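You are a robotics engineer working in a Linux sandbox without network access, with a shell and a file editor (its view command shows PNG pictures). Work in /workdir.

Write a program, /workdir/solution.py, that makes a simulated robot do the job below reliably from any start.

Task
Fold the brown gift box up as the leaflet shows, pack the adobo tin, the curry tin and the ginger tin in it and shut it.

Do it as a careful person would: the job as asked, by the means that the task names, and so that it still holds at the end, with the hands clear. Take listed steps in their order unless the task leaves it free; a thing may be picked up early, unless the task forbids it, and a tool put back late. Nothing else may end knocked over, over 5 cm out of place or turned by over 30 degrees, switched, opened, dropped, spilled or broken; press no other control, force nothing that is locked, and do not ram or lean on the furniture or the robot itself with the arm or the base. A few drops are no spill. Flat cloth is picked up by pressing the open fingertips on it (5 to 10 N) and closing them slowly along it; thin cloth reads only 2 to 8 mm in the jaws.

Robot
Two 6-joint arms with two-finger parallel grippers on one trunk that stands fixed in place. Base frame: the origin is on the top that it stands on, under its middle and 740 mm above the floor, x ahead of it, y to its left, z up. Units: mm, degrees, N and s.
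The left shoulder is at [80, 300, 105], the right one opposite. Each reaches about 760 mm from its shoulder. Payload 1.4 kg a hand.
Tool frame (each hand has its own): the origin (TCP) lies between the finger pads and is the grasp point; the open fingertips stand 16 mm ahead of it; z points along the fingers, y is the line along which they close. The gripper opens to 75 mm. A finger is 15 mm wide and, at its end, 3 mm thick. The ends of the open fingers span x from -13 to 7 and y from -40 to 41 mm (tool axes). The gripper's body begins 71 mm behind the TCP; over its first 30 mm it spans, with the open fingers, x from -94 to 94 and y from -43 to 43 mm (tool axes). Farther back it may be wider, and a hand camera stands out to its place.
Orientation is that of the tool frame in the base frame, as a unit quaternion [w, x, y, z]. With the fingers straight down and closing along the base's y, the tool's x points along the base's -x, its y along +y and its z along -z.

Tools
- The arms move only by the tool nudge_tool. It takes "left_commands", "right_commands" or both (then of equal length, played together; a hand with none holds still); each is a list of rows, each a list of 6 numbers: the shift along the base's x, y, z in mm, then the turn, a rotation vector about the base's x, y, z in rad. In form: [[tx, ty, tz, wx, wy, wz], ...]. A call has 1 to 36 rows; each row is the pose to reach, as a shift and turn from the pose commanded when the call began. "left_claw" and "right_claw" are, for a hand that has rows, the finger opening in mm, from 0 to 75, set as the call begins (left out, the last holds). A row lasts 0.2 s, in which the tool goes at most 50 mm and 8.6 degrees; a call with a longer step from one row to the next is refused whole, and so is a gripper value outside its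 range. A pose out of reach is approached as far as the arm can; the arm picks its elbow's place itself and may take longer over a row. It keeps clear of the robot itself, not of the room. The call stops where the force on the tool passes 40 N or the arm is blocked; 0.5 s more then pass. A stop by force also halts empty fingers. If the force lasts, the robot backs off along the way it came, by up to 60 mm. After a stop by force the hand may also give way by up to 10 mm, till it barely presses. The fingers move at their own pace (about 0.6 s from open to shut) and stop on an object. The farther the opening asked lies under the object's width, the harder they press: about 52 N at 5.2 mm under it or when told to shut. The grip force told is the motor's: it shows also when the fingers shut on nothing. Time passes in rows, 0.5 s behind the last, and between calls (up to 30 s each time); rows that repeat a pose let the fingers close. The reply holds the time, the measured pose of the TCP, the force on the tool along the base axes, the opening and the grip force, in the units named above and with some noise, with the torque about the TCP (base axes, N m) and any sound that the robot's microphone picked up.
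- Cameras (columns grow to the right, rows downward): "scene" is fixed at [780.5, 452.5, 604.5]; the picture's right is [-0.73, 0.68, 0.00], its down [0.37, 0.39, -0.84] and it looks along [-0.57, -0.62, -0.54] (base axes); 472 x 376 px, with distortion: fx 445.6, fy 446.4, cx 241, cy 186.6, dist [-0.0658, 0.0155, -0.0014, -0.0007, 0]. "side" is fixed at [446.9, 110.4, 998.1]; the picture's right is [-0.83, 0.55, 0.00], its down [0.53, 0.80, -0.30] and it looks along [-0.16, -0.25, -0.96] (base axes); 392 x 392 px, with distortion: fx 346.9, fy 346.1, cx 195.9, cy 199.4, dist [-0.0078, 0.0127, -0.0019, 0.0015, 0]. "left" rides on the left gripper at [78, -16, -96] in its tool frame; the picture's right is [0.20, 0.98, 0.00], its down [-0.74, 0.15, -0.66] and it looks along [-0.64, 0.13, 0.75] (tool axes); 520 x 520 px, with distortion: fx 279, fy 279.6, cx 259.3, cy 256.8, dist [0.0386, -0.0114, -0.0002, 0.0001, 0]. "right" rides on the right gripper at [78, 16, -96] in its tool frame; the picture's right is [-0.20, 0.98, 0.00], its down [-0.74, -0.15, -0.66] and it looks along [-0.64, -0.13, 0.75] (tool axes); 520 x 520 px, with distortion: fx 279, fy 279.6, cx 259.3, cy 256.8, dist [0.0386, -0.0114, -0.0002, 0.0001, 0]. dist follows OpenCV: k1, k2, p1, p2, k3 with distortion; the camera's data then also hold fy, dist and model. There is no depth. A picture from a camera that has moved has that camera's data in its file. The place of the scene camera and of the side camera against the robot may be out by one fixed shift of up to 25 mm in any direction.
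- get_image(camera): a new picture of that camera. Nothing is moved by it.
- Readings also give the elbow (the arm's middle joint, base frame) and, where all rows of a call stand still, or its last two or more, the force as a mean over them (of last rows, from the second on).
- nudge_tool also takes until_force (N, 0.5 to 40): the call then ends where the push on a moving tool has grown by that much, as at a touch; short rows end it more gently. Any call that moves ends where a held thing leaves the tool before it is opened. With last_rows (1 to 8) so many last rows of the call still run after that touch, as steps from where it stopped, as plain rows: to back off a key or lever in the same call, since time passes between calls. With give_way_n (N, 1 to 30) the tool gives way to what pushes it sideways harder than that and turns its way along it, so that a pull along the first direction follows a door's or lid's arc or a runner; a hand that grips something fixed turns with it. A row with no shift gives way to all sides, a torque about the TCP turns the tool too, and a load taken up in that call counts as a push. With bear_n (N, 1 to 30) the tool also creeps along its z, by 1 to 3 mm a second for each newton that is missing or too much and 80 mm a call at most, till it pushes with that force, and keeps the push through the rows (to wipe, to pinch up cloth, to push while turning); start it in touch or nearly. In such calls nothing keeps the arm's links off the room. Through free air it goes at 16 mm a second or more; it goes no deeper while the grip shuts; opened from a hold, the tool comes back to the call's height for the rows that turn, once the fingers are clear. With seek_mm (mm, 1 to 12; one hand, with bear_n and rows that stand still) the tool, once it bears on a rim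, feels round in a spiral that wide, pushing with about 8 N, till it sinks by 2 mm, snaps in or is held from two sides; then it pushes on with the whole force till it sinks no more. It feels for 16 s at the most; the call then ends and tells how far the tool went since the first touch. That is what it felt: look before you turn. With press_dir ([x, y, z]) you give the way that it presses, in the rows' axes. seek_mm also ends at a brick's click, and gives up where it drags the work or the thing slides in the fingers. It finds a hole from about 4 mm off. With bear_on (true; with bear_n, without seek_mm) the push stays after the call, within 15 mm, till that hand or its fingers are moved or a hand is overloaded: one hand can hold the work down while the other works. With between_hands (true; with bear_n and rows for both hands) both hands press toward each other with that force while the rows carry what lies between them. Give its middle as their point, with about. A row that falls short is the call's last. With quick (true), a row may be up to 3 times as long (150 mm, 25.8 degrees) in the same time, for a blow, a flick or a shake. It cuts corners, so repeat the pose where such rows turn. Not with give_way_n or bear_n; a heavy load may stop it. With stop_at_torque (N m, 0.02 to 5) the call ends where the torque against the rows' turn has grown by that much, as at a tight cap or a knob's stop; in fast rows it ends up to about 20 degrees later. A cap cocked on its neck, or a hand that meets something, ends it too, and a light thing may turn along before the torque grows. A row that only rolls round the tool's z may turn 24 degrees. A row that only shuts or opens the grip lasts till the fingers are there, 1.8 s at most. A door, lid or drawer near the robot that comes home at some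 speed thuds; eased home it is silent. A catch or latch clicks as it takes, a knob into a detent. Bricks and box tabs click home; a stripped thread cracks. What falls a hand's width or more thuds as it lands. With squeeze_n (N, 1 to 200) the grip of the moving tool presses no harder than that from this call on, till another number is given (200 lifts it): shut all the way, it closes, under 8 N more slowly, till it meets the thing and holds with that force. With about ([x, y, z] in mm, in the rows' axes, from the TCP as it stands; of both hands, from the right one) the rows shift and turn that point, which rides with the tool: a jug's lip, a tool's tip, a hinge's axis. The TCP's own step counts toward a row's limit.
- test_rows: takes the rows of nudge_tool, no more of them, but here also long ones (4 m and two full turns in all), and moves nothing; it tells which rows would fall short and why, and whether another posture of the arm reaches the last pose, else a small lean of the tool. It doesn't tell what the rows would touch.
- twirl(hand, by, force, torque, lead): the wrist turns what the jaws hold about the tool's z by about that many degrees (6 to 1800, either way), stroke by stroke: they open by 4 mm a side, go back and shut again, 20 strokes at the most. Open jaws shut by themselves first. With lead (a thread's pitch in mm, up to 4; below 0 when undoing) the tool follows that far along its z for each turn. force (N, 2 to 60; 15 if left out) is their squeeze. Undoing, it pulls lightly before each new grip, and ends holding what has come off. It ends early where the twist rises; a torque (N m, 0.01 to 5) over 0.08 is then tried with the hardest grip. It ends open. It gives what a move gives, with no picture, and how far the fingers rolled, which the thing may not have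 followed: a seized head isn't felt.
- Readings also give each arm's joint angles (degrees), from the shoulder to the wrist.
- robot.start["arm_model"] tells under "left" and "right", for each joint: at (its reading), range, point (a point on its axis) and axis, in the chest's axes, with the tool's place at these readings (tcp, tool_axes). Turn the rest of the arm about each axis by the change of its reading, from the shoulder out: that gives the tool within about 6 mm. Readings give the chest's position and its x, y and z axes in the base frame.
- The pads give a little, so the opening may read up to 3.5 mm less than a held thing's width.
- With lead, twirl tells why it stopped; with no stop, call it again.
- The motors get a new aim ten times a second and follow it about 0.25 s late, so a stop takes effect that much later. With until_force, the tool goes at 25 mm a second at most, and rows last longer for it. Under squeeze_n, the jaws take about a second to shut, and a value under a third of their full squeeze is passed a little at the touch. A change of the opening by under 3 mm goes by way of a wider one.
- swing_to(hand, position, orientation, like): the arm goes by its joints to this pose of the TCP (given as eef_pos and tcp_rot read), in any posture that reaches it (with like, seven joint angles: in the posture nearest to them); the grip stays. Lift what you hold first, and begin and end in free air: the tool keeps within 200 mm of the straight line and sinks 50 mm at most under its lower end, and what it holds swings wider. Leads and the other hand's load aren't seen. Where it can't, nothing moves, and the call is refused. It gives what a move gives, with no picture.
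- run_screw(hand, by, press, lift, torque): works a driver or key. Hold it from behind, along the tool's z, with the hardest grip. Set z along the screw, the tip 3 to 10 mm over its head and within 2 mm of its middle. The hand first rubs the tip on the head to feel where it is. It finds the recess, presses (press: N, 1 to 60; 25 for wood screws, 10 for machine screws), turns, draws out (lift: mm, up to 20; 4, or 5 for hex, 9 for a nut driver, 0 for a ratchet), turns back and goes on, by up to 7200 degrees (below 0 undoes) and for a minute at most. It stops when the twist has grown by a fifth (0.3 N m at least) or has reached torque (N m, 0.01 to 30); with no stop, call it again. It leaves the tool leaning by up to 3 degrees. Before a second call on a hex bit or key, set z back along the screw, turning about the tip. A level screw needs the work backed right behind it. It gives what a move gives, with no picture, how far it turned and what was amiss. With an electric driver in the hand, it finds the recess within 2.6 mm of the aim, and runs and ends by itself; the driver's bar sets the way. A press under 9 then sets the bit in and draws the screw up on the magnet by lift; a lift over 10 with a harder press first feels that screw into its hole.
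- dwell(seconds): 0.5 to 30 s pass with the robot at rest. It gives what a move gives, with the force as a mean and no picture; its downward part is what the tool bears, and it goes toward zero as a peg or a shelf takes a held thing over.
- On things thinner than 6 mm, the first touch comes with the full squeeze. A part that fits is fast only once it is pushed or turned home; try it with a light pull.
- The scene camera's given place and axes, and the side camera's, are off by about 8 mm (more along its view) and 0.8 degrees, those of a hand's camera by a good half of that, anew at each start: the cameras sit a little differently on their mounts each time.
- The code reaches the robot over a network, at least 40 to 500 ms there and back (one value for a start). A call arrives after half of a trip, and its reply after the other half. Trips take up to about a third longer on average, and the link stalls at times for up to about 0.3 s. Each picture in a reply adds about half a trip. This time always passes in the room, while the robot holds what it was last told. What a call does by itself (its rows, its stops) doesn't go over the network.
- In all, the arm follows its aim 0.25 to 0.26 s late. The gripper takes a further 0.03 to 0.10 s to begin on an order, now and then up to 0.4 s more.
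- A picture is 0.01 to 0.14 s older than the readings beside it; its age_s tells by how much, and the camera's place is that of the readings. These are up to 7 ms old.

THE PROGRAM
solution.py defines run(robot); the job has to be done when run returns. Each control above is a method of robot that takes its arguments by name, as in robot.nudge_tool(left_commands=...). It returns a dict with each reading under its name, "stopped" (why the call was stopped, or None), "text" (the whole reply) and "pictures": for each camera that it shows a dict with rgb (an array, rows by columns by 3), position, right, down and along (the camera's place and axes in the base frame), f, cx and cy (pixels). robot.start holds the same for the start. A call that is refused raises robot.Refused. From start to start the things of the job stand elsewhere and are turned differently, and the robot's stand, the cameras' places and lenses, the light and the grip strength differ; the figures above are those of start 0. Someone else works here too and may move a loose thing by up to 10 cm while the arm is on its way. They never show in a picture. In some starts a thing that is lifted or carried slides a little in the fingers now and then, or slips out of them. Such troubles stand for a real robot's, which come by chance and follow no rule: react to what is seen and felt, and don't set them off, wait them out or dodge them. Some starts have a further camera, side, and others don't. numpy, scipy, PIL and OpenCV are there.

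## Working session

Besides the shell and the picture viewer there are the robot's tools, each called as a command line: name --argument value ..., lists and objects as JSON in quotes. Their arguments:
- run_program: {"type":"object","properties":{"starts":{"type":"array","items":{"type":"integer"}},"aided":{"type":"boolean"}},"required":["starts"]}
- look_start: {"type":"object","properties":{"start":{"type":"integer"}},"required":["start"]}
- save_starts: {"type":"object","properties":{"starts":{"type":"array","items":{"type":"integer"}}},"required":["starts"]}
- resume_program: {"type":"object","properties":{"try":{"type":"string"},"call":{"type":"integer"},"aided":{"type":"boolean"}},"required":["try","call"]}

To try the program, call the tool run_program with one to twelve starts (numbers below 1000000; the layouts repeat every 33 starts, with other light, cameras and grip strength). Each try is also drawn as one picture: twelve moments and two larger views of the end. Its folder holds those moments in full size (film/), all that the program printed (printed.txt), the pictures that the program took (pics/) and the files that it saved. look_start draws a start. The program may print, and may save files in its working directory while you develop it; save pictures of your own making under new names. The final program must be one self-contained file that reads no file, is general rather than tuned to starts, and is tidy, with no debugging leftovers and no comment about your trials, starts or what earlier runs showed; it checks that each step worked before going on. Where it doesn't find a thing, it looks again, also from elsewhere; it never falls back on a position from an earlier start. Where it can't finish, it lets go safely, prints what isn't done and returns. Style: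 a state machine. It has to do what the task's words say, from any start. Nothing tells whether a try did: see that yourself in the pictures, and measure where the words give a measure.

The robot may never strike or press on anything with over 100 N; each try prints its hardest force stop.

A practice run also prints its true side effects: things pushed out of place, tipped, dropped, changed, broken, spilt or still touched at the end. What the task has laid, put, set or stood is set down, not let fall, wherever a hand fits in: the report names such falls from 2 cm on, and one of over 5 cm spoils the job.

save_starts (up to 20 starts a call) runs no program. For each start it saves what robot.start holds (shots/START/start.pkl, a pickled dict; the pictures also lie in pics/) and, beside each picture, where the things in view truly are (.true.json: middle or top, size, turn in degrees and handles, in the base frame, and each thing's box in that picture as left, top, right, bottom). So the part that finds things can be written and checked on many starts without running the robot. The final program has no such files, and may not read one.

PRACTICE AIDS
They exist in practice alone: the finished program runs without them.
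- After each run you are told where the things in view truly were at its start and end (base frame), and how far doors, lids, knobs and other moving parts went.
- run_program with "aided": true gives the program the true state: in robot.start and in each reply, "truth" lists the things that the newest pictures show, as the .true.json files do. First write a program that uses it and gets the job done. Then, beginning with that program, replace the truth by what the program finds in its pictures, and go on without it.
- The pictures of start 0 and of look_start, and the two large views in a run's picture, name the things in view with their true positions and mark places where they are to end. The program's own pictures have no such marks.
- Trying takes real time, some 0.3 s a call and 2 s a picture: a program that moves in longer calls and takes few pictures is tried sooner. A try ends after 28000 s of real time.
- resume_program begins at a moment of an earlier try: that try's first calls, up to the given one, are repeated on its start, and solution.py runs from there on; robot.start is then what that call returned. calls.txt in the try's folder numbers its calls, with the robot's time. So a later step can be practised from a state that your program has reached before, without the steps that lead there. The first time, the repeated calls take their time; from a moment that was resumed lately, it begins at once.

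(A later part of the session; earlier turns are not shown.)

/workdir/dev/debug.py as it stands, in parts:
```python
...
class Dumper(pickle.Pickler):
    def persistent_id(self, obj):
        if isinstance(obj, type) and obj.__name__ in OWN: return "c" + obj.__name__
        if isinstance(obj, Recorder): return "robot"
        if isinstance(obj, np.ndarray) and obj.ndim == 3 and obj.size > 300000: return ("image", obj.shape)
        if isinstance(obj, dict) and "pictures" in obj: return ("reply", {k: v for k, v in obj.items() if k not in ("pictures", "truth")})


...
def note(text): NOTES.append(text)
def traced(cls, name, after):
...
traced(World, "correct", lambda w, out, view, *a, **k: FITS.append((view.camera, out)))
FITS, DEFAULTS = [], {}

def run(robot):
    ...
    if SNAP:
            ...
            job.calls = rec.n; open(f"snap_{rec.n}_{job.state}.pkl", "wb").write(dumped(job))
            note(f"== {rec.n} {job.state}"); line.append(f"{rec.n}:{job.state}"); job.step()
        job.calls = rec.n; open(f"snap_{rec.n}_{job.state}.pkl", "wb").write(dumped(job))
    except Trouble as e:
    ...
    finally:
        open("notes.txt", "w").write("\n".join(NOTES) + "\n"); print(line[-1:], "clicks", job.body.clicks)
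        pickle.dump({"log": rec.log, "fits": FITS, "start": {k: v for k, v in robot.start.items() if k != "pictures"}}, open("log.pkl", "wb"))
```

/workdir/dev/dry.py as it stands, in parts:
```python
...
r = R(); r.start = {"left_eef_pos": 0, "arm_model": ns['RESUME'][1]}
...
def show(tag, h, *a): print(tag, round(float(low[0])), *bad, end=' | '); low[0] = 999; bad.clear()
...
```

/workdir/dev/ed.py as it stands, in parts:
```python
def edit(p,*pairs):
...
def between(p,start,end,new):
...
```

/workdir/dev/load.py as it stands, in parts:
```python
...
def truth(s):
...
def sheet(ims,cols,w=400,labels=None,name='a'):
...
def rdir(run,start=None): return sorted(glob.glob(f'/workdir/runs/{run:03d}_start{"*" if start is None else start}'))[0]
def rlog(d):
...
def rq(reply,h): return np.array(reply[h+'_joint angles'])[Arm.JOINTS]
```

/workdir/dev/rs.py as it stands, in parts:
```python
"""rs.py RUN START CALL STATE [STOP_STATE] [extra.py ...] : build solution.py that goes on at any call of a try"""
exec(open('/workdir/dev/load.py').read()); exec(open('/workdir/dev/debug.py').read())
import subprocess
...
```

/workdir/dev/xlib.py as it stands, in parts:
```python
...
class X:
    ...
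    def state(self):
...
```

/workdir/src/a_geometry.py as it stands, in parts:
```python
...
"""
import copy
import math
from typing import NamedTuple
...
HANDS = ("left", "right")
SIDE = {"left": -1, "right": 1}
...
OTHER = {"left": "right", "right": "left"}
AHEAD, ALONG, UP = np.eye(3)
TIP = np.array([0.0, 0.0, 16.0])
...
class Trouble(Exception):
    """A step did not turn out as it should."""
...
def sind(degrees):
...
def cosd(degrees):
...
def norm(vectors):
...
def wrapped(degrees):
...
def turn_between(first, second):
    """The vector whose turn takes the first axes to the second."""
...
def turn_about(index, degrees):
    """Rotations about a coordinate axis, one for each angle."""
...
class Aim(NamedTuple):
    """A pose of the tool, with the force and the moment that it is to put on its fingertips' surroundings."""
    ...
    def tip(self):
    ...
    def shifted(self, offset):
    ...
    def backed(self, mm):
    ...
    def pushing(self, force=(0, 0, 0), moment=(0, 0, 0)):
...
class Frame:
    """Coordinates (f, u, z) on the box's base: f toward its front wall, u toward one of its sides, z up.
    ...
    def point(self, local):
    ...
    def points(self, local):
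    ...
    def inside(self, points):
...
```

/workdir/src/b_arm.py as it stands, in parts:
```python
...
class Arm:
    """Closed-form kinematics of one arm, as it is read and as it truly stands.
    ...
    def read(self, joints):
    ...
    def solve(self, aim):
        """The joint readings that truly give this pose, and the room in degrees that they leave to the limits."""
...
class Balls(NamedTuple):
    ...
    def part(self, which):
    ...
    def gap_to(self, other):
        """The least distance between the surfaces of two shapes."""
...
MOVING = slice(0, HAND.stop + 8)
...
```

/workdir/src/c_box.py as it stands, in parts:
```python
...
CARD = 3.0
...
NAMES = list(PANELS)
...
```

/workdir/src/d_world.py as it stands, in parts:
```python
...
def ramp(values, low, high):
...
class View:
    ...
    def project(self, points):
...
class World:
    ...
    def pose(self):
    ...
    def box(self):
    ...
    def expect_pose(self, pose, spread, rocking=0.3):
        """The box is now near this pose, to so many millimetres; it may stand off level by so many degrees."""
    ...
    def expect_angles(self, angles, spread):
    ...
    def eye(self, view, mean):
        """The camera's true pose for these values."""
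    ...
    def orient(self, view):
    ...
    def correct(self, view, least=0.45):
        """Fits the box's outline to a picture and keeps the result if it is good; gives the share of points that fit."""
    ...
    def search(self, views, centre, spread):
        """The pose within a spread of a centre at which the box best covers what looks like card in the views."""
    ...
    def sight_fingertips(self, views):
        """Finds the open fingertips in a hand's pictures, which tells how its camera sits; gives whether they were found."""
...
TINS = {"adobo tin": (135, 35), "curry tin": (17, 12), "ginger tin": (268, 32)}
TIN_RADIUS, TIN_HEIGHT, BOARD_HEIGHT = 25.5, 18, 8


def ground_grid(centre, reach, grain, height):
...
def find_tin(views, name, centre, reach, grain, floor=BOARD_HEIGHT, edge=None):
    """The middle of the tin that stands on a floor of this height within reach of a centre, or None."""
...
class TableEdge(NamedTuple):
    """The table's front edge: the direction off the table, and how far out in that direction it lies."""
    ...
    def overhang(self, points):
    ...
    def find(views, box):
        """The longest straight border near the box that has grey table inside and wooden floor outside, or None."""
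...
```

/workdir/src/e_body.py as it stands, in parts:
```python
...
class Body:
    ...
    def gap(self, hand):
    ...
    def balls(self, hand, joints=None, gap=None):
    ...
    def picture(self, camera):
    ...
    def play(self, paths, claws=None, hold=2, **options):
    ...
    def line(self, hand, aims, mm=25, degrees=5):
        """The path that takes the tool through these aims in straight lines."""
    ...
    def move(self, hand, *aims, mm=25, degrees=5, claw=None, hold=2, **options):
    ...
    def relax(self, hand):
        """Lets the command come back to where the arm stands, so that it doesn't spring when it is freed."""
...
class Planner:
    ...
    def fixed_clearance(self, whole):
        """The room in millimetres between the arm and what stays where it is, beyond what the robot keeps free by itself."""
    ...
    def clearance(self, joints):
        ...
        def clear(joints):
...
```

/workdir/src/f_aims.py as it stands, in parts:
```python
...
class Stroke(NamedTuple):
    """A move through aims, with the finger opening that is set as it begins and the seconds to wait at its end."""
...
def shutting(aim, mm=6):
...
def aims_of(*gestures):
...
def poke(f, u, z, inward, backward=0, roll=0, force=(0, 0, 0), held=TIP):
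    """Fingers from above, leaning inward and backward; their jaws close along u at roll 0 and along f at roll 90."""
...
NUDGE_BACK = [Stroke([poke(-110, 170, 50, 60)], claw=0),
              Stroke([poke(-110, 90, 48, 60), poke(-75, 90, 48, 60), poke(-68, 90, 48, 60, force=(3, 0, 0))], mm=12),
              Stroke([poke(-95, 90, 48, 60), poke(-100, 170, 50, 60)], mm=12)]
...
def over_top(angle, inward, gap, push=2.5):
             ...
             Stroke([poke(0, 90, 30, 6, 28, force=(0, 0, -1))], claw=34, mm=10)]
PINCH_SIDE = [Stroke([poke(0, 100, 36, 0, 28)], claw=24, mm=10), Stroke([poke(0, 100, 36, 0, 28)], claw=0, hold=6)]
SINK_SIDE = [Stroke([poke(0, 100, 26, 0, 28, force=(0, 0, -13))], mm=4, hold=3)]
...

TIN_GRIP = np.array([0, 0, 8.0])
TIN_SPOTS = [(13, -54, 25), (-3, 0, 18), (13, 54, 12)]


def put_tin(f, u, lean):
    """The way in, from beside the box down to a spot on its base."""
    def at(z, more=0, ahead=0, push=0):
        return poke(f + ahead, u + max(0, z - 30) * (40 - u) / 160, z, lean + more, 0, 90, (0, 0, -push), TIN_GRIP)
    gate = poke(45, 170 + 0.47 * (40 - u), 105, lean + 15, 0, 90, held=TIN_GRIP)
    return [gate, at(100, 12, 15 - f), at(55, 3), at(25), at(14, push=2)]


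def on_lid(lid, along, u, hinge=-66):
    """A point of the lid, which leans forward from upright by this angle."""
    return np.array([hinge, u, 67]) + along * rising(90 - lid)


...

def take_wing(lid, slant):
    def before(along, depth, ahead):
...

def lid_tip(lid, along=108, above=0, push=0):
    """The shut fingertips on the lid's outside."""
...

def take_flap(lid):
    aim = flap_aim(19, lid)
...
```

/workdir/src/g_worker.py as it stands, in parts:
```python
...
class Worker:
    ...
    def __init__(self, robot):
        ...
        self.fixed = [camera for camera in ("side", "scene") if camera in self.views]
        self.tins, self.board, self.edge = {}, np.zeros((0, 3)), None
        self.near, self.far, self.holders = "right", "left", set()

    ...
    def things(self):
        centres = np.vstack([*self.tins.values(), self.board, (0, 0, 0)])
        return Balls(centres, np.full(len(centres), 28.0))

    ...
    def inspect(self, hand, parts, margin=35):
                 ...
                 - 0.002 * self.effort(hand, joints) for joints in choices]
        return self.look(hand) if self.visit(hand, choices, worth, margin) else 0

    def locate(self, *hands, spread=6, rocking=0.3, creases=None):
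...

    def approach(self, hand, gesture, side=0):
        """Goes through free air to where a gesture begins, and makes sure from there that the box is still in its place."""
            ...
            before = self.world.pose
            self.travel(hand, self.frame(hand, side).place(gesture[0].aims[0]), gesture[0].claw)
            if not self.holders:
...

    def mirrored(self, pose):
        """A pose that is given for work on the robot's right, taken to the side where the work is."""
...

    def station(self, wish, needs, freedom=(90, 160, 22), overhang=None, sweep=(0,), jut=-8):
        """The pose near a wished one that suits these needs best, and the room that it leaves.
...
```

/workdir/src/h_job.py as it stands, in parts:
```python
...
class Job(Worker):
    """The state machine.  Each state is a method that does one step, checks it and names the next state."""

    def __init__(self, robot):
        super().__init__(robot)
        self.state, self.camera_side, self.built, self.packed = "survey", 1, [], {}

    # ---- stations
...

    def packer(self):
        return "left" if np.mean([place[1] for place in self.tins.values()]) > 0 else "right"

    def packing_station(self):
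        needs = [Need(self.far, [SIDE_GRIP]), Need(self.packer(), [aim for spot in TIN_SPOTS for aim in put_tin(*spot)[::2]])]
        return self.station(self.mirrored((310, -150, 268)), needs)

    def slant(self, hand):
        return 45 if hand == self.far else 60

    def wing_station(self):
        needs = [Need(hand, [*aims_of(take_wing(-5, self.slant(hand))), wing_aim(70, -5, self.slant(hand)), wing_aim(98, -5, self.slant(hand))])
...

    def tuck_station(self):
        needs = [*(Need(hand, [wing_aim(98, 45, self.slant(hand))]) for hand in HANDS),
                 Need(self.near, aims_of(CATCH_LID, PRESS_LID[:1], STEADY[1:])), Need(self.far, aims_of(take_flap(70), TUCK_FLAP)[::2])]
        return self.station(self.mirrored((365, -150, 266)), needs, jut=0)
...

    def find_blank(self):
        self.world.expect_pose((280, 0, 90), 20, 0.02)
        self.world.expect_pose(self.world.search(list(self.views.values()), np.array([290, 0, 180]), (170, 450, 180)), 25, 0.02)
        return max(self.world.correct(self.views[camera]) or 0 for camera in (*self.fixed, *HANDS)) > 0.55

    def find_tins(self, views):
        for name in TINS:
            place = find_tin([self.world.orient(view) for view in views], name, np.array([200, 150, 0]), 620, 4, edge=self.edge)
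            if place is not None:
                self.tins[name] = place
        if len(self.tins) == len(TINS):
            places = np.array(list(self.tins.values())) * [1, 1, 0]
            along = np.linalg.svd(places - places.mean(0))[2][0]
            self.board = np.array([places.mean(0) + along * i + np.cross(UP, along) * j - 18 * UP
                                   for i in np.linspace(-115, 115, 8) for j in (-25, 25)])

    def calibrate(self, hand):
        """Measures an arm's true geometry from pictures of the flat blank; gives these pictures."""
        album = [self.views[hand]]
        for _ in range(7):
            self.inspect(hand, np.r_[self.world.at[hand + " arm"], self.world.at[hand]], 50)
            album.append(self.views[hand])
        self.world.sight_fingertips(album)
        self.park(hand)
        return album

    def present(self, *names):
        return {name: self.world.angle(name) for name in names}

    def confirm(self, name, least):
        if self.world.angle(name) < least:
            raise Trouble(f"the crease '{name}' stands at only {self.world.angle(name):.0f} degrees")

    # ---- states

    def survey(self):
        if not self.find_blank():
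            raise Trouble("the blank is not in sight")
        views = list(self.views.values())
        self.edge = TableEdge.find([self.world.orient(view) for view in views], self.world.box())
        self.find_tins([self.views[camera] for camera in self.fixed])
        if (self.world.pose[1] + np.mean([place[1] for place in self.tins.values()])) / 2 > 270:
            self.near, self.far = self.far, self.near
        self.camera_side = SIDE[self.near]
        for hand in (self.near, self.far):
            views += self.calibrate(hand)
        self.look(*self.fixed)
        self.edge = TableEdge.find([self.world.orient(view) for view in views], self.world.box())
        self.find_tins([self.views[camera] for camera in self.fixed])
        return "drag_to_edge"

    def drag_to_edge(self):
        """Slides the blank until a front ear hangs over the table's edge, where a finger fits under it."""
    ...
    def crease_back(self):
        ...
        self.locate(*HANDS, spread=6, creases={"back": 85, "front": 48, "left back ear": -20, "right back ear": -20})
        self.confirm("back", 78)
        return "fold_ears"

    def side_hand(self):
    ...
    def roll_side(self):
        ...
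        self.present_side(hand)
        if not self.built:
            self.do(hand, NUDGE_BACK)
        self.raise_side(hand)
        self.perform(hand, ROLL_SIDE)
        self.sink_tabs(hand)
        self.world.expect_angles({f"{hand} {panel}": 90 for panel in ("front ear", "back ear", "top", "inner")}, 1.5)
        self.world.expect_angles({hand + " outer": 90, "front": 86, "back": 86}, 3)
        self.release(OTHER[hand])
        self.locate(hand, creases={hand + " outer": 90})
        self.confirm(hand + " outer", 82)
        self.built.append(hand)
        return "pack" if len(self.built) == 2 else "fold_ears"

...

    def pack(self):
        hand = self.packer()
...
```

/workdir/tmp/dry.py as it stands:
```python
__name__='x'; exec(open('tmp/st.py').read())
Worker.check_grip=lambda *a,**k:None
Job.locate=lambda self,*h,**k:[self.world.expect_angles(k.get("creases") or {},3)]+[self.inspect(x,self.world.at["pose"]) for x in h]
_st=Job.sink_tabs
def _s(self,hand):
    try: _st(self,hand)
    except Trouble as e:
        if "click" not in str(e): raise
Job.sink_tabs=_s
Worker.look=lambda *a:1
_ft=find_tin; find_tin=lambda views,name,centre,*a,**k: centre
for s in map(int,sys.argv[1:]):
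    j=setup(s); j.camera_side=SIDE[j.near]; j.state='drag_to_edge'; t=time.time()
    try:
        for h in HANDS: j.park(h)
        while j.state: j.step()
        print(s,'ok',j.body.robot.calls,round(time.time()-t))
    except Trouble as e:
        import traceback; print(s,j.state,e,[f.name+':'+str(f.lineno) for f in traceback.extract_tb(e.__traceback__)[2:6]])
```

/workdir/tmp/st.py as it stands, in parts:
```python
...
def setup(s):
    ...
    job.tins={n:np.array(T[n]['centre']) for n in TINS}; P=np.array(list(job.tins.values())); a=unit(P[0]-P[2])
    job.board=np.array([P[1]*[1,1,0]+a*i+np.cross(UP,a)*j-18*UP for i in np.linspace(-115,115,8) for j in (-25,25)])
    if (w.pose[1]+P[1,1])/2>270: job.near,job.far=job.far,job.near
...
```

View /workdir/tmp/a.png

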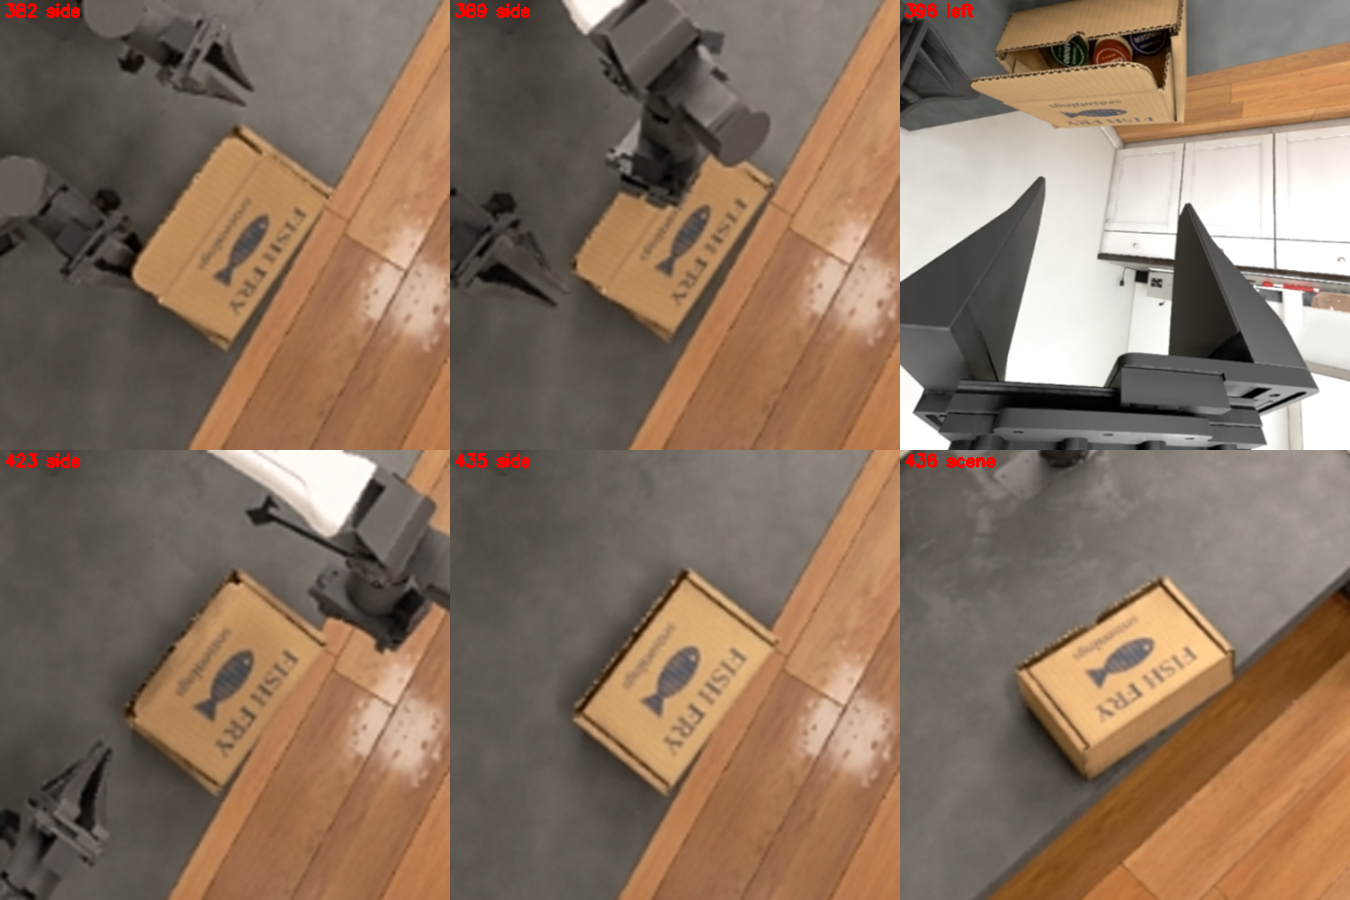

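```bash
cd /workdir; cat > tmp/t2.py <<'E'
exec(open('tmp/sc.py').read().split("if __name__")[0])
L=rlog(rdir(88,5)); E={e['n']:e for e in L['log']}
for name,pic,grip,true,gauge in (('adobo tin',303,306,(369,609,17),0),('curry tin',318,321,(285,635,17),0),('ginger tin',333,336,(201,661,17),0)):
    w,views,T=scene(88,5,pic,1); v=w.orient(views[0]); true=np.array(true,float)
    seen=find_tin([v],name,true+(-12,4,0),60,1.5); tool=w.arms['left'].true(rq(E[grip]['reply'],'left'))
    print(name,'seen-true',seen-true,'seen in tool',(seen-tool.place)@tool.axes,'x',tool.axes[:,0],'eye',(v.eye.place-seen).round())
    im=np.clip(v.image,0,255).astype(np.uint8)[...,::-1].copy(); a=np.linspace(0,360,40)
    for z in (-9,9):
        for p in v.project(seen+np.c_[25.5*cosd(a),25.5*sind(a),0*a+z]): cv2.circle(im,tuple(p.round().astype(int)),1,(0,0,255),-1)
    c=v.project(seen).astype(int); T=im[max(0,c[1]-90):c[1]+90,max(0,c[0]-90):c[0]+90]; globals().setdefault('ims',[]).append(cv2.resize(T,(400,400),interpolation=cv2.INTER_CUBIC))
sheet(ims,3,400)
E
OMP_NUM_THREADS=1 python3 tmp/t2.py
```

```text
adobo tin seen-true [-16.    4.2   0. ] seen in tool [ 0.9 -2.3  8.5] x [-0.9 -0.1 -0.4] eye [-107.  -22.  129.]
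curry tin seen-true [-16.9   4.4   0. ] seen in tool [ 2.  -0.3  8.1] x [-0.4 -0.9 -0.3] eye [-12. -99. 139.]
ginger tin seen-true [-18.   4.   0.] seen in tool [2.3 0.3 8.3] x [-0.3 -0.9 -0.2] eye [-23. -86. 151.]
```

View /workdir/tmp/a.png

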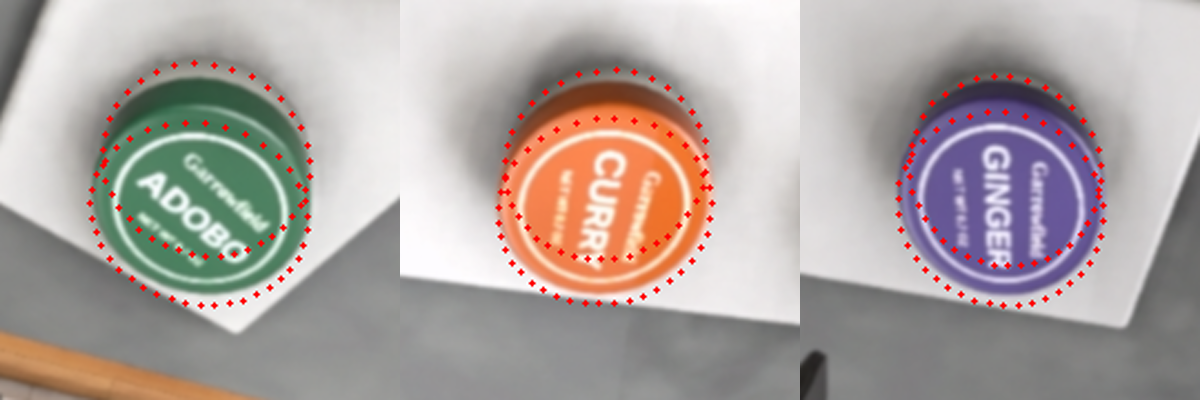

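```bash
cd /workdir; python3 - <<'E'
exec(open('/workdir/dev/ed.py').read())
between('f_aims.py','TIN_GRIP =','def on_lid','''TIN_GRIP = np.array([0, 0, 8.0])
TIN_SPOTS = np.array([(3, -59), (3, -7), (3, 45)], float)


def put_tin(f, u):
    """The way in from beside the box, down onto its base and along that to a spot."""
    lean = np.interp(u, (-59, 45), (25, 12))

    def at(z, more=0, ahead=0, short=8, push=0):
        return poke(f + ahead, u + short + max(0, z - 30) * (32 - u) / 160, z, lean + more, 0, 90, (0, 0, -push), TIN_GRIP)
    gate = poke(45, 170 + 0.47 * (32 - u), 105, lean + 15, 0, 90, held=TIN_GRIP)
    return [gate, at(100, 12, 15 - f), at(55, 3), at(25), at(17), at(15, short=0), at(14, short=0, push=2)]


''')
between('f_aims.py','def take_wing(','def lid_tip','''def take_wing(lid, slant, wing=0):
    def before(along, depth, ahead):
        aim = wing_aim(max(wing, 25), lid, slant)
        return aim.shifted(wing_aim(wing, lid, slant, along, depth).tip + ahead * ramp(wing, 25, 0) * AHEAD - aim.tip)
    return [Stroke([before(95, 90, 12)], claw=70 if wing < 25 else 45), Stroke([before(80, 30, 8)], mm=15),
            shutting(wing_aim(max(wing, 22), lid, slant), 25)]


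''')
between('f_aims.py','def take_flap(',None,'''def take_flap(lid, flap=0):
    aim = flap_aim(max(flap, 19), lid)
    around = aim.shifted(flap_aim(flap, lid).tip - aim.tip)
    return [Stroke([around.shifted((0, 55, 8))], claw=40), Stroke([around.shifted((0, 0, 5))]),
            shutting(aim.shifted(flap_aim(max(flap, 19), lid - 3).tip - aim.tip))]


def tuck_flap(start=0):
    """Lifts the lid by its flap, bends the flap down, lowers it in behind the front wall and draws the fingers out."""
    return [Stroke([flap_aim(max(start, 28), 58, 1.4, 0.12), flap_aim(max(start, 50), 48, 2, 0.13)]),
            Stroke([flap_aim(flap, 48, 2, 0.03 + 0.002 * flap) for flap in np.linspace(max(start, 50), 108, 7)], hold=6),
            Stroke([flap_aim(108, 54, 1, 0.24), flap_aim(108, 60, 1, 0.24)], mm=8),
            Stroke([flap_aim(flap, lid, 0.3, 0.24) for flap, lid in ((107, 64), (106, 67), (104, 70))], mm=8),
            Stroke([flap_aim(95, 70, 0, 0.05)], mm=6),
            Stroke([flap_aim(95, 70)], claw=11),
            Stroke([flap_aim(95, 69).backed(25), flap_aim(95, 67).backed(60)], mm=8)]
''')
edit('f_aims.py',('''PINCH_SIDE =''','''RESUME_ROLL = [Stroke([poke(0, 125, 115, 35, 28, held=TIP + 30 * ALONG)], claw=60),
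               Stroke([poke(0, u, 80, lean, 28, held=TIP + 30 * ALONG) for u, lean in ((110, 35), (60, 28))] + [over_top(90, 10, 60)], mm=10),
               *ROLL_SIDE[2:]]
PINCH_SIDE ='''))
edit('g_worker.py',('''        self.tins, self.board, self.edge = {}, np.zeros((0, 3)), None
''','''        self.tins, self.board, self.edge = {}, None, None
'''),('''        centres = np.vstack([*self.tins.values(), self.board, (0, 0, 0)])
''','''        centres = np.vstack([*self.tins.values(), *(self.board.points(self.BOARD_BALLS) if self.board else ()), (0, 0, 0)])
'''),('''
    def __init__(self, robot):
        self.body = Body''','''    BOARD_BALLS = np.array([(f, u, -18) for f in (-25, 25) for u in np.linspace(-115, 115, 8)])

    def __init__(self, robot):
        self.body = Body'''),
('''    def mirrored(self, pose):''','''    def let_go(self, hand):
        """Frees a hand from whatever it may hold or touch."""
        if self.planner(hand).clearance(self.body.joints(hand)) < 15:
            self.release(hand, min(75, self.body.gap(hand) + 20), 55, 15 * UP)
        self.holders.discard(hand)

    def mirrored(self, pose):'''))
between('g_worker.py','    def station(self',None,'''    def station_rooms(self, poses, needs, jut):
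        support = jut - self.edge.overhang(Frame(poses).points(self.BASE_CORNERS)).max(-1)
        return [self.floor_room(poses), support + 25, *self.rooms(poses, needs)]

    def station(self, wish, needs, freedom=(90, 160, 22), overhang=None, sweep=(0,), jut=-8, stay=False):
        """The pose near a wished one that suits these needs best, and the room that it leaves.

        An overhang (point, least, most) keeps a point of the box so far beyond the table's edge.  With a sweep, the box is
        to be turned by each of those angles as well.  The base's corners may jut out over the edge by so much.  The box
        may be allowed to stay where it is if that is good enough.
        """
        now = self.world.pose
        if stay and np.min(self.station_rooms(now[None], needs, jut)) > 14:
            return now, 14
        best = wish = np.array([wish[0], wish[1], now[2] + wrapped(wish[2] - now[2])])
        for count, share in ((160, 1), (70, 0.4), (50, 0.15)):
            poses = best + self.random.uniform(-1, 1, (count, 3)) * freedom * share * (np.arange(count)[:, None] > 0)
            if overhang:
                beyond = self.edge.overhang(Frame(poses).point(overhang[0]))
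                poses[:, :2] -= np.outer(beyond - np.clip(beyond, *overhang[1:]), self.edge.outward[:2])
            rooms = [self.floor_room(now + (poses - now) * part) + 30 * (1 - part) for part in (0.35, 0.7)]
            rooms = np.minimum(rooms + [room for angle in sweep for room in self.station_rooms(poses + [0, 0, angle], needs, jut)], 25)
            scores = rooms.min(0) + rooms.mean(0) - norm((poses - wish) * [1, 1, 3]) / 25
            best = poses[scores.argmax()]
        return best, rooms.min(0)[scores.argmax()]
''')
edit('h_job.py',('''        self.state, self.camera_side, self.built, self.packed = "survey", 1, [], {}
''','''        self.state, self.setbacks, self.album = "survey", 0, list(self.views.values())
        self.calibrated, self.creased, self.built, self.packed, self.load, self.shut = [], False, [], {}, None, False
        self.camera_side, self.packer = 1, "left"
'''),('''names the next state."""
''','''names the next state."""
    PATIENCE = 14
    LOOKOUTS = [(hand, np.array([x, -SIDE[hand] * y, 0.0])) for x, y in ((300, 150), (280, 560), (460, 300)) for hand in HANDS]
'''),('''        self.confirm("back", 78)
''','''        self.confirm("back", 78)
        self.creased = True
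'''),('''        if not self.built:
            self.do(hand, NUDGE_BACK)
        self.raise_side(hand)
        self.perform(hand, ROLL_SIDE)
''','''        if not self.built:
            self.do(hand, NUDGE_BACK)
        if self.world.angle(hand + " top") + self.world.angle(hand + " inner") > 60:
            self.do(hand, RESUME_ROLL)
        else:
            self.raise_side(hand)
            self.perform(hand, ROLL_SIDE)
        self.world.expect_angles({hand + " outer": 55, hand + " top": 48, hand + " inner": 65}, 8)
'''),('''        return "pack" if len(self.built) == 2 else "fold_ears"''','''        return "fetch_tin" if len(self.built) == 2 else "fold_ears"'''),
('''        self.confirm(hand + " outer", 82)
''','''        self.confirm(hand + " outer", 80)
'''))
between('h_job.py','    def packer(self','    def slant','''    def packing_station(self):
        needs = [Need(self.far, [SIDE_GRIP]), Need(self.packer, [aim for spot in TIN_SPOTS for aim in put_tin(*spot)[::2]])]
        both, room = self.station(self.mirrored((350, -150, 256)), needs + self.wing_needs())
        return (both, room) if room > 16 else self.station(self.mirrored((310, -150, 268)), needs, stay=True)

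''')
between('h_job.py','    def wing_station(self','    def tuck_station','''    def wing_needs(self):
        return [Need(hand, [*aims_of(take_wing(-5, self.slant(hand))), *(wing_aim(wing, -5, self.slant(hand)) for wing in (70, 98))])
                for hand in HANDS]

    def wing_station(self):
        return self.station(self.mirrored((360, -150, 252)), [*self.wing_needs(), Need(self.far, [SIDE_GRIP])], stay=True)

''')
edit('h_job.py',('aims_of(take_flap(70), TUCK_FLAP)','aims_of(take_flap(70), tuck_flap())'))
between('h_job.py','    def find_blank(self','    def calibrate','''    def find_blank(self):
        self.world.expect_pose((280, 0, 90), 20, 0.02)
        self.world.expect_pose(self.world.search(self.album, np.array([290, 0, 180]), (170, 450, 180)), 25, 0.02)
        return max(self.world.correct(view) or 0 for view in sorted(self.album, key=lambda view: view.camera in HANDS)) > 0.55

    def find_surroundings(self):
        """Finds the table's edge, the tins and the board that they stand on in a row; gives whether all were found."""
        views = [self.world.orient(view) for view in self.album]
        self.edge = TableEdge.find(views, self.world.box())
        for name in TINS:
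            for choice in ([view for view in views if view.camera in self.fixed], views):
                place = find_tin(choice, name, np.array([200, 150, 0]), 620, 4, edge=self.edge)
                if place is not None:
                    self.tins[name] = place
                    break
        if len(self.tins) < len(TINS) or not self.edge:
            return False
        places = np.array(list(self.tins.values()))[:, :2]
        along = np.linalg.svd(places - places.mean(0))[2][0]
        self.board = Frame((*places.mean(0), math.degrees(math.atan2(along[1], along[0]))))
        return True

    def look_round(self, found):
        """Adds pictures from more and more places to the album until a search succeeds in them."""
        for hand, spot in self.LOOKOUTS:
            if found():
                return
            self.album += [self.view_of(hand, spot), *map(self.body.picture, self.fixed)]
            self.park(hand)
        if not found():
            raise Trouble("the blank, a tin or the table's edge is not in sight")

    def floor_under(self, place):
        if self.is_inside(place):
            return CARD
        return BOARD_HEIGHT if (abs(self.board.inside(place)[:2]) < (50, 140)).all() else 0

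    def is_inside(self, place):
        return len(self.built) == 2 and (abs(Frame(self.world.pose).inside(place)[:2]) < (52, 84)).all()

    def spot_tin(self, views, name, centre, reach):
        """Where the views show a tin within reach of a centre, on the board, on the table or in the box; else None."""
        views = [self.world.orient(view) for view in views]
        rough = find_tin(views, name, centre, reach, 2 + reach // 200, CARD, self.edge)
        return rough if rough is None else find_tin(views, name, rough, 20, 1.5, self.floor_under(rough))

    def seek_tin(self, name, centre):
        """Looks for a tin with the fixed cameras, then with a hand, round where it should be, in the box and all over."""
        place = self.spot_tin(map(self.body.picture, self.fixed), name, centre, 600)
        for hand, spot in [(self.packer, centre), (self.packer, self.world.box().centre), *self.LOOKOUTS]:
            if place is not None:
                return place
            place = self.spot_tin([self.view_of(hand, spot)], name, spot, 300)
            if hand != self.packer:
                self.park(hand)
        raise Trouble(f"the {name} is not in sight")

''')
between('h_job.py','    def calibrate','    def present(self','''    def calibrate(self, hand):
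        """Measures an arm's true geometry from pictures of the flat blank."""
        views = [self.views[hand]]
        for _ in range(7):
            self.inspect(hand, np.r_[self.world.at[hand + " arm"], self.world.at[hand]], 50)
            views.append(self.views[hand])
        self.world.sight_fingertips(views)
        self.park(hand)
        self.album += views[1:]
        self.calibrated.append(hand)

    def lid_lean(self):
        return self.world.angle("back") + self.world.angle("lid") - 90

''')
between('h_job.py','    def survey(self','    def drag_to_edge','''    def survey(self):
        """Finds the things, chooses the side to work on and measures the arms."""
        if not self.calibrated:
            self.look_round(self.find_blank)
            self.look_round(self.find_surroundings)
            self.packer = "left" if self.board.origin[1] > 0 else "right"
            middle = (self.world.pose[1] + self.board.origin[1]) / 2
            self.near = self.packer if abs(middle) > 270 else OTHER[self.packer]
            self.far, self.camera_side = OTHER[self.near], SIDE[self.near]
        for hand in (self.near, self.far):
            if hand not in self.calibrated:
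                self.calibrate(hand)
        self.look(*self.fixed)
        self.look_round(self.find_surroundings)
        return "drag_to_edge"

''')
between('h_job.py','    def pack(self',None,'''    def tin_grip(self, place, axes):
        """A grip on a tin with the lean of these axes, from the direction that leaves most room."""
        turned = turn_about(2, np.arange(0, 360, 10.0)) @ axes
        grips = Aim(place + 2 * UP - turned @ TIN_GRIP, turned)
        planner, rooms = self.planner(self.packer), []
        for lift in (0, 70):
            joints, room = self.body.arms[self.packer].solve(grips.shifted(lift * UP))
            shape = self.body.balls(self.packer, joints, 75)
            rooms += [room, 2 * planner.fixed_clearance(shape) + 25, 2 * planner.box.gap_to(shape.part(MOVING)) + 15]
        best = (np.minimum(rooms, 40).min(0) + 0.1 * np.minimum(rooms, 60).mean(0)).argmax()
        return Aim(grips.place[best], turned[best])

    def free_spot(self):
        """The farthest of the tins' usual spots in the box that is free, else the freest place."""
        spots = np.vstack([TIN_SPOTS, [(f, u) for f in (-3, 12, 22) for u in range(-59, 50, 9)]])
        taken = np.array([(0, 999), *self.packed.values()])
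        distances = norm(spots[:, None] + (0, 8) - taken).min(1)
        return spots[np.minimum(distances, 44).argmax()]

    def note_tin(self, name, place):
        self.tins.pop(name, None)
        if self.is_inside(place):
            self.packed[name] = self.frame(self.packer).inside(place)[:2]
        else:
            self.tins[name] = place

    def fetch_tin(self):
        """Picks up the next tin that isn't in the box."""
        hand, name = self.packer, next(name for name in TINS if name not in self.packed)
        if not self.packed:
            self.shift_box(self.packing_station()[0])
        self.park(OTHER[hand])
        axes = self.frame(hand).place(put_tin(*self.free_spot())[-1]).axes
        place = self.tins.pop(name, None)
        for _ in range(4):
            if place is None:
                place = self.seek_tin(name, self.body.pose(hand).tip * [1, 1, 0])
            if self.is_inside(place):
                self.note_tin(name, place)
                return self.next_step()
            self.travel(hand, self.tin_grip(place, axes).shifted(70 * UP), 75)
            expected, place = place, self.spot_tin([self.body.picture(hand)], name, place, 150)
            if place is not None and norm(place - expected) < 12:
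                break
        else:
            raise Trouble(f"the {name} does not stay in its place")
        grip = self.tin_grip(place, axes)
        self.travel(hand, grip.shifted(40 * UP), margin=10)
        self.body.move(hand, grip, mm=12)
        self.body.grip(hand, 0, squeeze_n=30, hold=4)
        self.check_grip(hand, "the " + name, *TIN_GAPS)
        self.load = name
        self.body.move(hand, grip.shifted(45 * UP), mm=15)
        return "stow_tin"

    def stow_tin(self):
        """Sets the held tin down in the box, and looks whether it stands there."""
        hand, name, way = self.packer, self.load, put_tin(*self.free_spot())
        self.approach(hand, [Stroke(way)], load=28)
        self.check_grip(hand, "the " + name, *TIN_GAPS)
        self.perform(hand, [Stroke(way[1:], mm=12)])
        self.body.relax(hand)
        self.body.grip(hand, 59, squeeze_n=200)
        self.load = None
        self.perform(hand, [Stroke([way[-1].shifted(22 * UP), *way[2:0:-1]])])
        views = [self.body.picture(hand)]
        self.perform(hand, [Stroke(way[:1])])
        self.locate(spread=3)
        place = self.spot_tin(views, name, self.frame(hand).place(way[-1]).tip, 60)
        self.note_tin(name, self.seek_tin(name, self.world.box().centre) if place is None else place)
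        return self.next_step()

    def both(self, aims, poses, claw=None):
        """Takes each hand through its aims, in step, while the box goes through these poses."""
        paths = {hand: self.body.line(hand, [Frame(pose, SIDE[hand]).place(aim) for aim, pose in zip(aims[hand], poses)], 40, 8)
                 for hand in HANDS}
        self.body.play(paths, dict.fromkeys(HANDS, claw))

    def leave_wing(self, hand):
        self.release(hand, 16, 35, self.frame(hand).axes @ (0, 45, 10))

    def take_wings(self):
        """Both hands take a wing each; gives the wings' angles as they are held."""
        wings = {hand: max(0, self.world.angle(hand + " wing")) for hand in HANDS}
        takes = {hand: take_wing(self.lid_lean(), self.slant(hand), wings[hand]) for hand in HANDS}
        for hand in HANDS:
            self.approach(hand, takes[hand])
        for hand in HANDS:
            self.perform(hand, takes[hand][1:2])
        self.both({hand: takes[hand][2].aims * 4 for hand in HANDS}, [self.world.pose] * 4, 0)
        for hand in HANDS:
            self.check_grip(hand, "a wing")
        self.holders.update(HANDS)
        return {hand: max(22, wing) for hand, wing in wings.items()}

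    def fold_wings(self):
        """Folds both wings at once, and lowers the lid by them until the side walls keep them in."""
        if self.lid_lean() < 12:
            self.shift_box(self.wing_station()[0])
        self.locate(*HANDS, spread=2, creases=self.present("lid", "left wing", "right wing"))
        wings, lean = self.take_wings(), self.lid_lean()
        start, end, upright = self.world.pose, self.tuck_station()[0], min(lean, 0)
        steps = np.linspace(0, 1, 16)[1:]
        self.both({hand: [wing_aim(wings[hand] + (98 - wings[hand]) * share, lean + (upright - lean) * min(1, 3 * share), self.slant(hand))
                          for share in steps] for hand in HANDS}, [start] * len(steps))
        lids = upright + (45 - upright) * steps
        self.both({hand: [wing_aim(98, lid, self.slant(hand), push=1.5) for lid in lids] for hand in HANDS},
                  start + np.outer(ramp(lids, 10, 45), end - start))
        self.body.move(self.far, self.body.aim(self.far).pushing(-5 * UP))
        self.world.expect_angles({"left wing": 93, "right wing": 93, "lid": 45}, 5)
        self.world.expect_angles({"back": 88}, 2)
        self.world.expect_pose(end, 8)
        self.leave_wing(self.near)
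        self.locate(spread=8)
        self.perform(self.near, CATCH_LID)
        self.leave_wing(self.far)
        self.holders.add(self.near)
        self.locate(spread=4)
        self.perform(self.near, LOWER_LID)
        return self.press_lid()

    def press_lid(self):
        """Presses the lid home, and looks where it comes to rest."""
        if self.near not in self.holders:
            self.do(self.near, REACH_LID)
        self.perform(self.near, PRESS_LID)
        self.holders.discard(self.near)
        tucked = self.world.angle("flap") > 78
        self.world.expect_angles({"back": 90, "left wing": 89, "right wing": 89}, 1.5)
        self.locate(self.near, self.far, spread=12, creases={"lid": 91 if tucked else 66, "flap": 87 if tucked else self.world.angle("flap")})
        self.confirm("lid", 84 if tucked else 55)
        self.shut = tucked and self.world.angle("flap") > 78
        return "finish" if self.shut else "tuck"

    def tuck(self):
        """One hand steadies the box while the other bends the flap and lowers it in behind the front wall."""
        flap = max(0, self.world.angle("flap"))
        self.do(self.near, STEADY)
        self.holders.add(self.near)
        self.take(self.far, take_flap(self.lid_lean(), flap), "the flap")
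        self.perform(self.far, tuck_flap(flap))
        self.holders.clear()
        self.body.relax(self.near)
        self.body.move(self.near, self.body.aim(self.near).shifted(self.frame(self.near).axes @ (0, 15, 70)))
        self.locate(self.far, spread=5, creases={"lid": 70, "flap": 95})
        self.confirm("flap", 78)
        return "press_lid"

    def finish(self):
        for hand in HANDS:
            self.park(hand)
        return None

    def next_step(self):
        """The state that follows from what is done and from how the box stands."""
        angle = self.world.angle
        if len(self.calibrated) < 2 or not self.edge:
            return "survey"
        if not self.creased and angle("front") < 18:
            return "bend_front" if max(angle("left front ear"), angle("right front ear")) > 25 else "drag_to_edge"
        if not self.creased:
            return "turn_round" if angle("back") < 35 else "crease_back"
        if len(self.built) < 2:
            return "roll_side" if min(angle(f"{self.side_hand()} {end} ear") for end in ("front", "back")) > 82 else "fold_ears"
        if len(self.packed) < len(TINS):
            return "stow_tin" if self.load else "fetch_tin"
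        if self.lid_lean() < 50:
            return "fold_wings"
        return "finish" if self.shut else "press_lid" if angle("flap") > 78 else "tuck"

    def recover(self):
        """After a setback: lets go of the box, looks at all its loose creases and goes on from what they show."""
        if not TIN_GAPS[0] < self.body.gap(self.packer) < TIN_GAPS[1]:
            self.load = None
        free = [hand for hand in (self.near, self.far) if not (self.load and hand == self.packer)]
        for hand in free:
            self.let_go(hand)
        if self.calibrated:
            fast = tuple(f"{hand} {panel}" for hand in self.built for panel in ("front ear", "back ear", "outer", "inner"))
            self.locate(*free, spread=15, creases=self.present(*(name for name in NAMES[1:] if not name.endswith(("top", *fast)))))
        return self.next_step()

    def give_up(self):
        """Sets down what is held, takes the hands clear and says what isn't done."""
        undone = {"folding the box up": len(self.built) < 2, **{"packing the " + name: name not in self.packed for name in TINS},
                  "shutting the box": not self.shut}
        print("Not done:", ", ".join(step for step, left in undone.items() if left) or "taking the hands clear")
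        for hand in HANDS:
            with contextlib.suppress(Trouble):
                if self.load and hand == self.packer:
                    aim = self.body.aim(hand)
                    self.body.move(hand, aim.shifted((12 - aim.tip[2]) * UP), mm=8)
            with contextlib.suppress(Trouble):
                self.let_go(hand)
                self.park(hand)
        return None

    def step(self):
        try:
            self.state = getattr(self, self.state)()
        except Trouble as trouble:
            print(f"{self.state}: {trouble}")
            self.setbacks += 1
            self.state = "recover" if self.setbacks < self.PATIENCE else "give_up"


def run(robot):
    job = Job(robot)
    while job.state:
        job.step()
''')
edit('a_geometry.py',('import copy\n','import contextlib\nimport copy\n'))
edit('d_world.py',('TIN_RADIUS, TIN_HEIGHT, BOARD_HEIGHT = 25.5, 18, 8\n','TIN_RADIUS, TIN_HEIGHT, BOARD_HEIGHT = 25.5, 18, 8\nTIN_GAPS = (42, 56)\n'))
edit('g_worker.py',('def approach(self, hand, gesture, side=0):','def approach(self, hand, gesture, side=0, load=None):'),
('.place(gesture[0].aims[0]), gesture[0].claw)','.place(gesture[0].aims[0]), gesture[0].claw, load=load)'),
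('''            self.look(hand)
            if norm((self''','''            if not load:
                self.look(hand)
            if norm((self'''))
edit('/workdir/dev/debug.py',('''note(f"== {rec.n} {job.state}"); line.append(f"{rec.n}:{job.state}"); job.step()''','''note(f"== {rec.n} {job.state}"); line.append(f"{rec.n}:{job.state}"); job.step()
            if job.setbacks > SETBACKS: break'''),
('''FITS, DEFAULTS = [], {}''','''FITS, DEFAULTS, SETBACKS = [], {"setbacks": 0, "packer": "left", "load": None, "shut": False, "creased": True, "calibrated": list(HANDS)}, 3


def _said(self, *a):
    Exception.__init__(self, *a); st = traceback.extract_stack()[:-1]
    note(f"TROUBLE {a[0][:150]} @ " + " ".join(f.name for f in st if f.filename == st[-1].filename and f.name not in ("run", "step", "wrapper")))


Trouble.__init__ = _said
traced(Job, "note_tin", lambda job, out, name, place: note(f"   {name} at {job.frame(job.packer).inside(place).round()} true {job.body.robot.truth.get(name, {}).get('centre')}"))'''),
('print(line[-1:], "clicks", job.body.clicks)','print(line[-1:], "setbacks", job.setbacks)'),
('if isinstance(obj, Recorder): return "robot"','if isinstance(obj, Recorder): return "robot"\n        if isinstance(obj, list) and len(obj) > 4 and isinstance(obj[0], View): return ("album", [])'))
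edit('/workdir/tmp/st.py',("job.board=np.array([P[1]*[1,1,0]+a*i+np.cross(UP,a)*j-18*UP for i in np.linspace(-115,115,8) for j in (-25,25)])","job.board=Frame((*P[1,:2],np.degrees(np.arctan2(a[1],a[0])))); job.calibrated=list(HANDS)"))
open('/workdir/tmp/dry.py','w').write('''__name__='x'; exec(open('tmp/st.py').read())
import traceback
Worker.check_grip=lambda *a,**k:None
Job.locate=lambda self,*h,**k:[self.world.expect_angles(k.get("creases") or {},3)]+[self.inspect(x,self.world.at["pose"]) for x in h]
_st=Job.sink_tabs
def _s(self,hand):
    try: _st(self,hand)
    except Trouble as e:
        if "click" not in str(e): raise
Job.sink_tabs=_s
Worker.look=lambda *a:1
Job.spot_tin=lambda self,views,name,centre,reach: centre
_sn=Worker.station
def _n(self,*a,**k):
    out=_sn(self,*a,**k); ROOMS.append(f"{sys._getframe(1).f_code.co_name[:4]}{out[1]:.0f}"+(str(out[0].round().astype(int)) if os.environ.get('V') else '')); return out
Worker.station=_n
_re=Arm.reach
def _r(self,aim):
    q=_re(self,aim); LEAN[j.state]=max(LEAN.get(j.state,0),int(norm(turn_between(self.true(q).axes,aim.axes)))); return q
Arm.reach=_r
for s in map(int,sys.argv[1:]):
    j=setup(s); j.camera_side=SIDE[j.near]; j.state='drag_to_edge'; t=time.time(); ROOMS=[]; LEAN={}
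    try:
        for h in HANDS: j.park(h)
        while j.state: j.state=getattr(j,j.state)()
        out='ok'
    except Trouble as e: out=f"{j.state} {e} {[f.name for f in traceback.extract_tb(e.__traceback__)[2:6]]}"
    print(s,out,' '.join(r for r in ROOMS if r[:4] not in('turn','ear_') and (os.environ.get('V') or int(r[4:])<12)),{k:v for k,v in LEAN.items() if v>2})
''')
E
dev/b.sh; export OMP_NUM_THREADS=1; (python3 tmp/dry.py $(seq 0 2 32) > tmp/o1 2>&1 & python3 tmp/dry.py $(seq 1 2 31) > tmp/o2 2>&1; wait); sort -n tmp/o1 tmp/o2 | cut -c1-230
```

```text
0 ok  {'lift_ear': 3}
1 ok tuck11 {}
2 ok  {}
3 ok bend11 tuck11 {}
4 ok  {}
5 ok  {}
6 ok  {}
7 ok lid_11 tuck9 {}
8 ok  {}
9 ok  {}
10 ok  {}
11 ok tuck10 {}
12 ok  {}
13 ok bend1 tuck8 {}
14 ok  {}
15 turn_round the place [154.   7.  53.] is out of reach ['carry', 'move', 'line', '_r'] bend3 {'lift_ear': 6, 'turn_round': 13}
16 fold_ears there is no free way for the left arm ['present_side', 'park', 'travel', 'way']  {}
17 ok bend6 tuck7 {}
18 ok  {}
19 ok bend11 {}
20 ok tuck11 {}
21 ok  {}
22 ok bend-3 lid_8 tuck3 {'bend_front': 3}
23 ok  {}
24 ok  {'stow_tin': 3}
25 ok  {}
26 ok  {}
27 ok bend0 {'lift_ear': 3}
28 ok  {}
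29 ok  {}
30 fold_ears there is no free way for the right arm ['present_side', 'park', 'travel', 'way'] bend-2 {'bend_front': 3}
31 ok  {}
32 ok  {}
```

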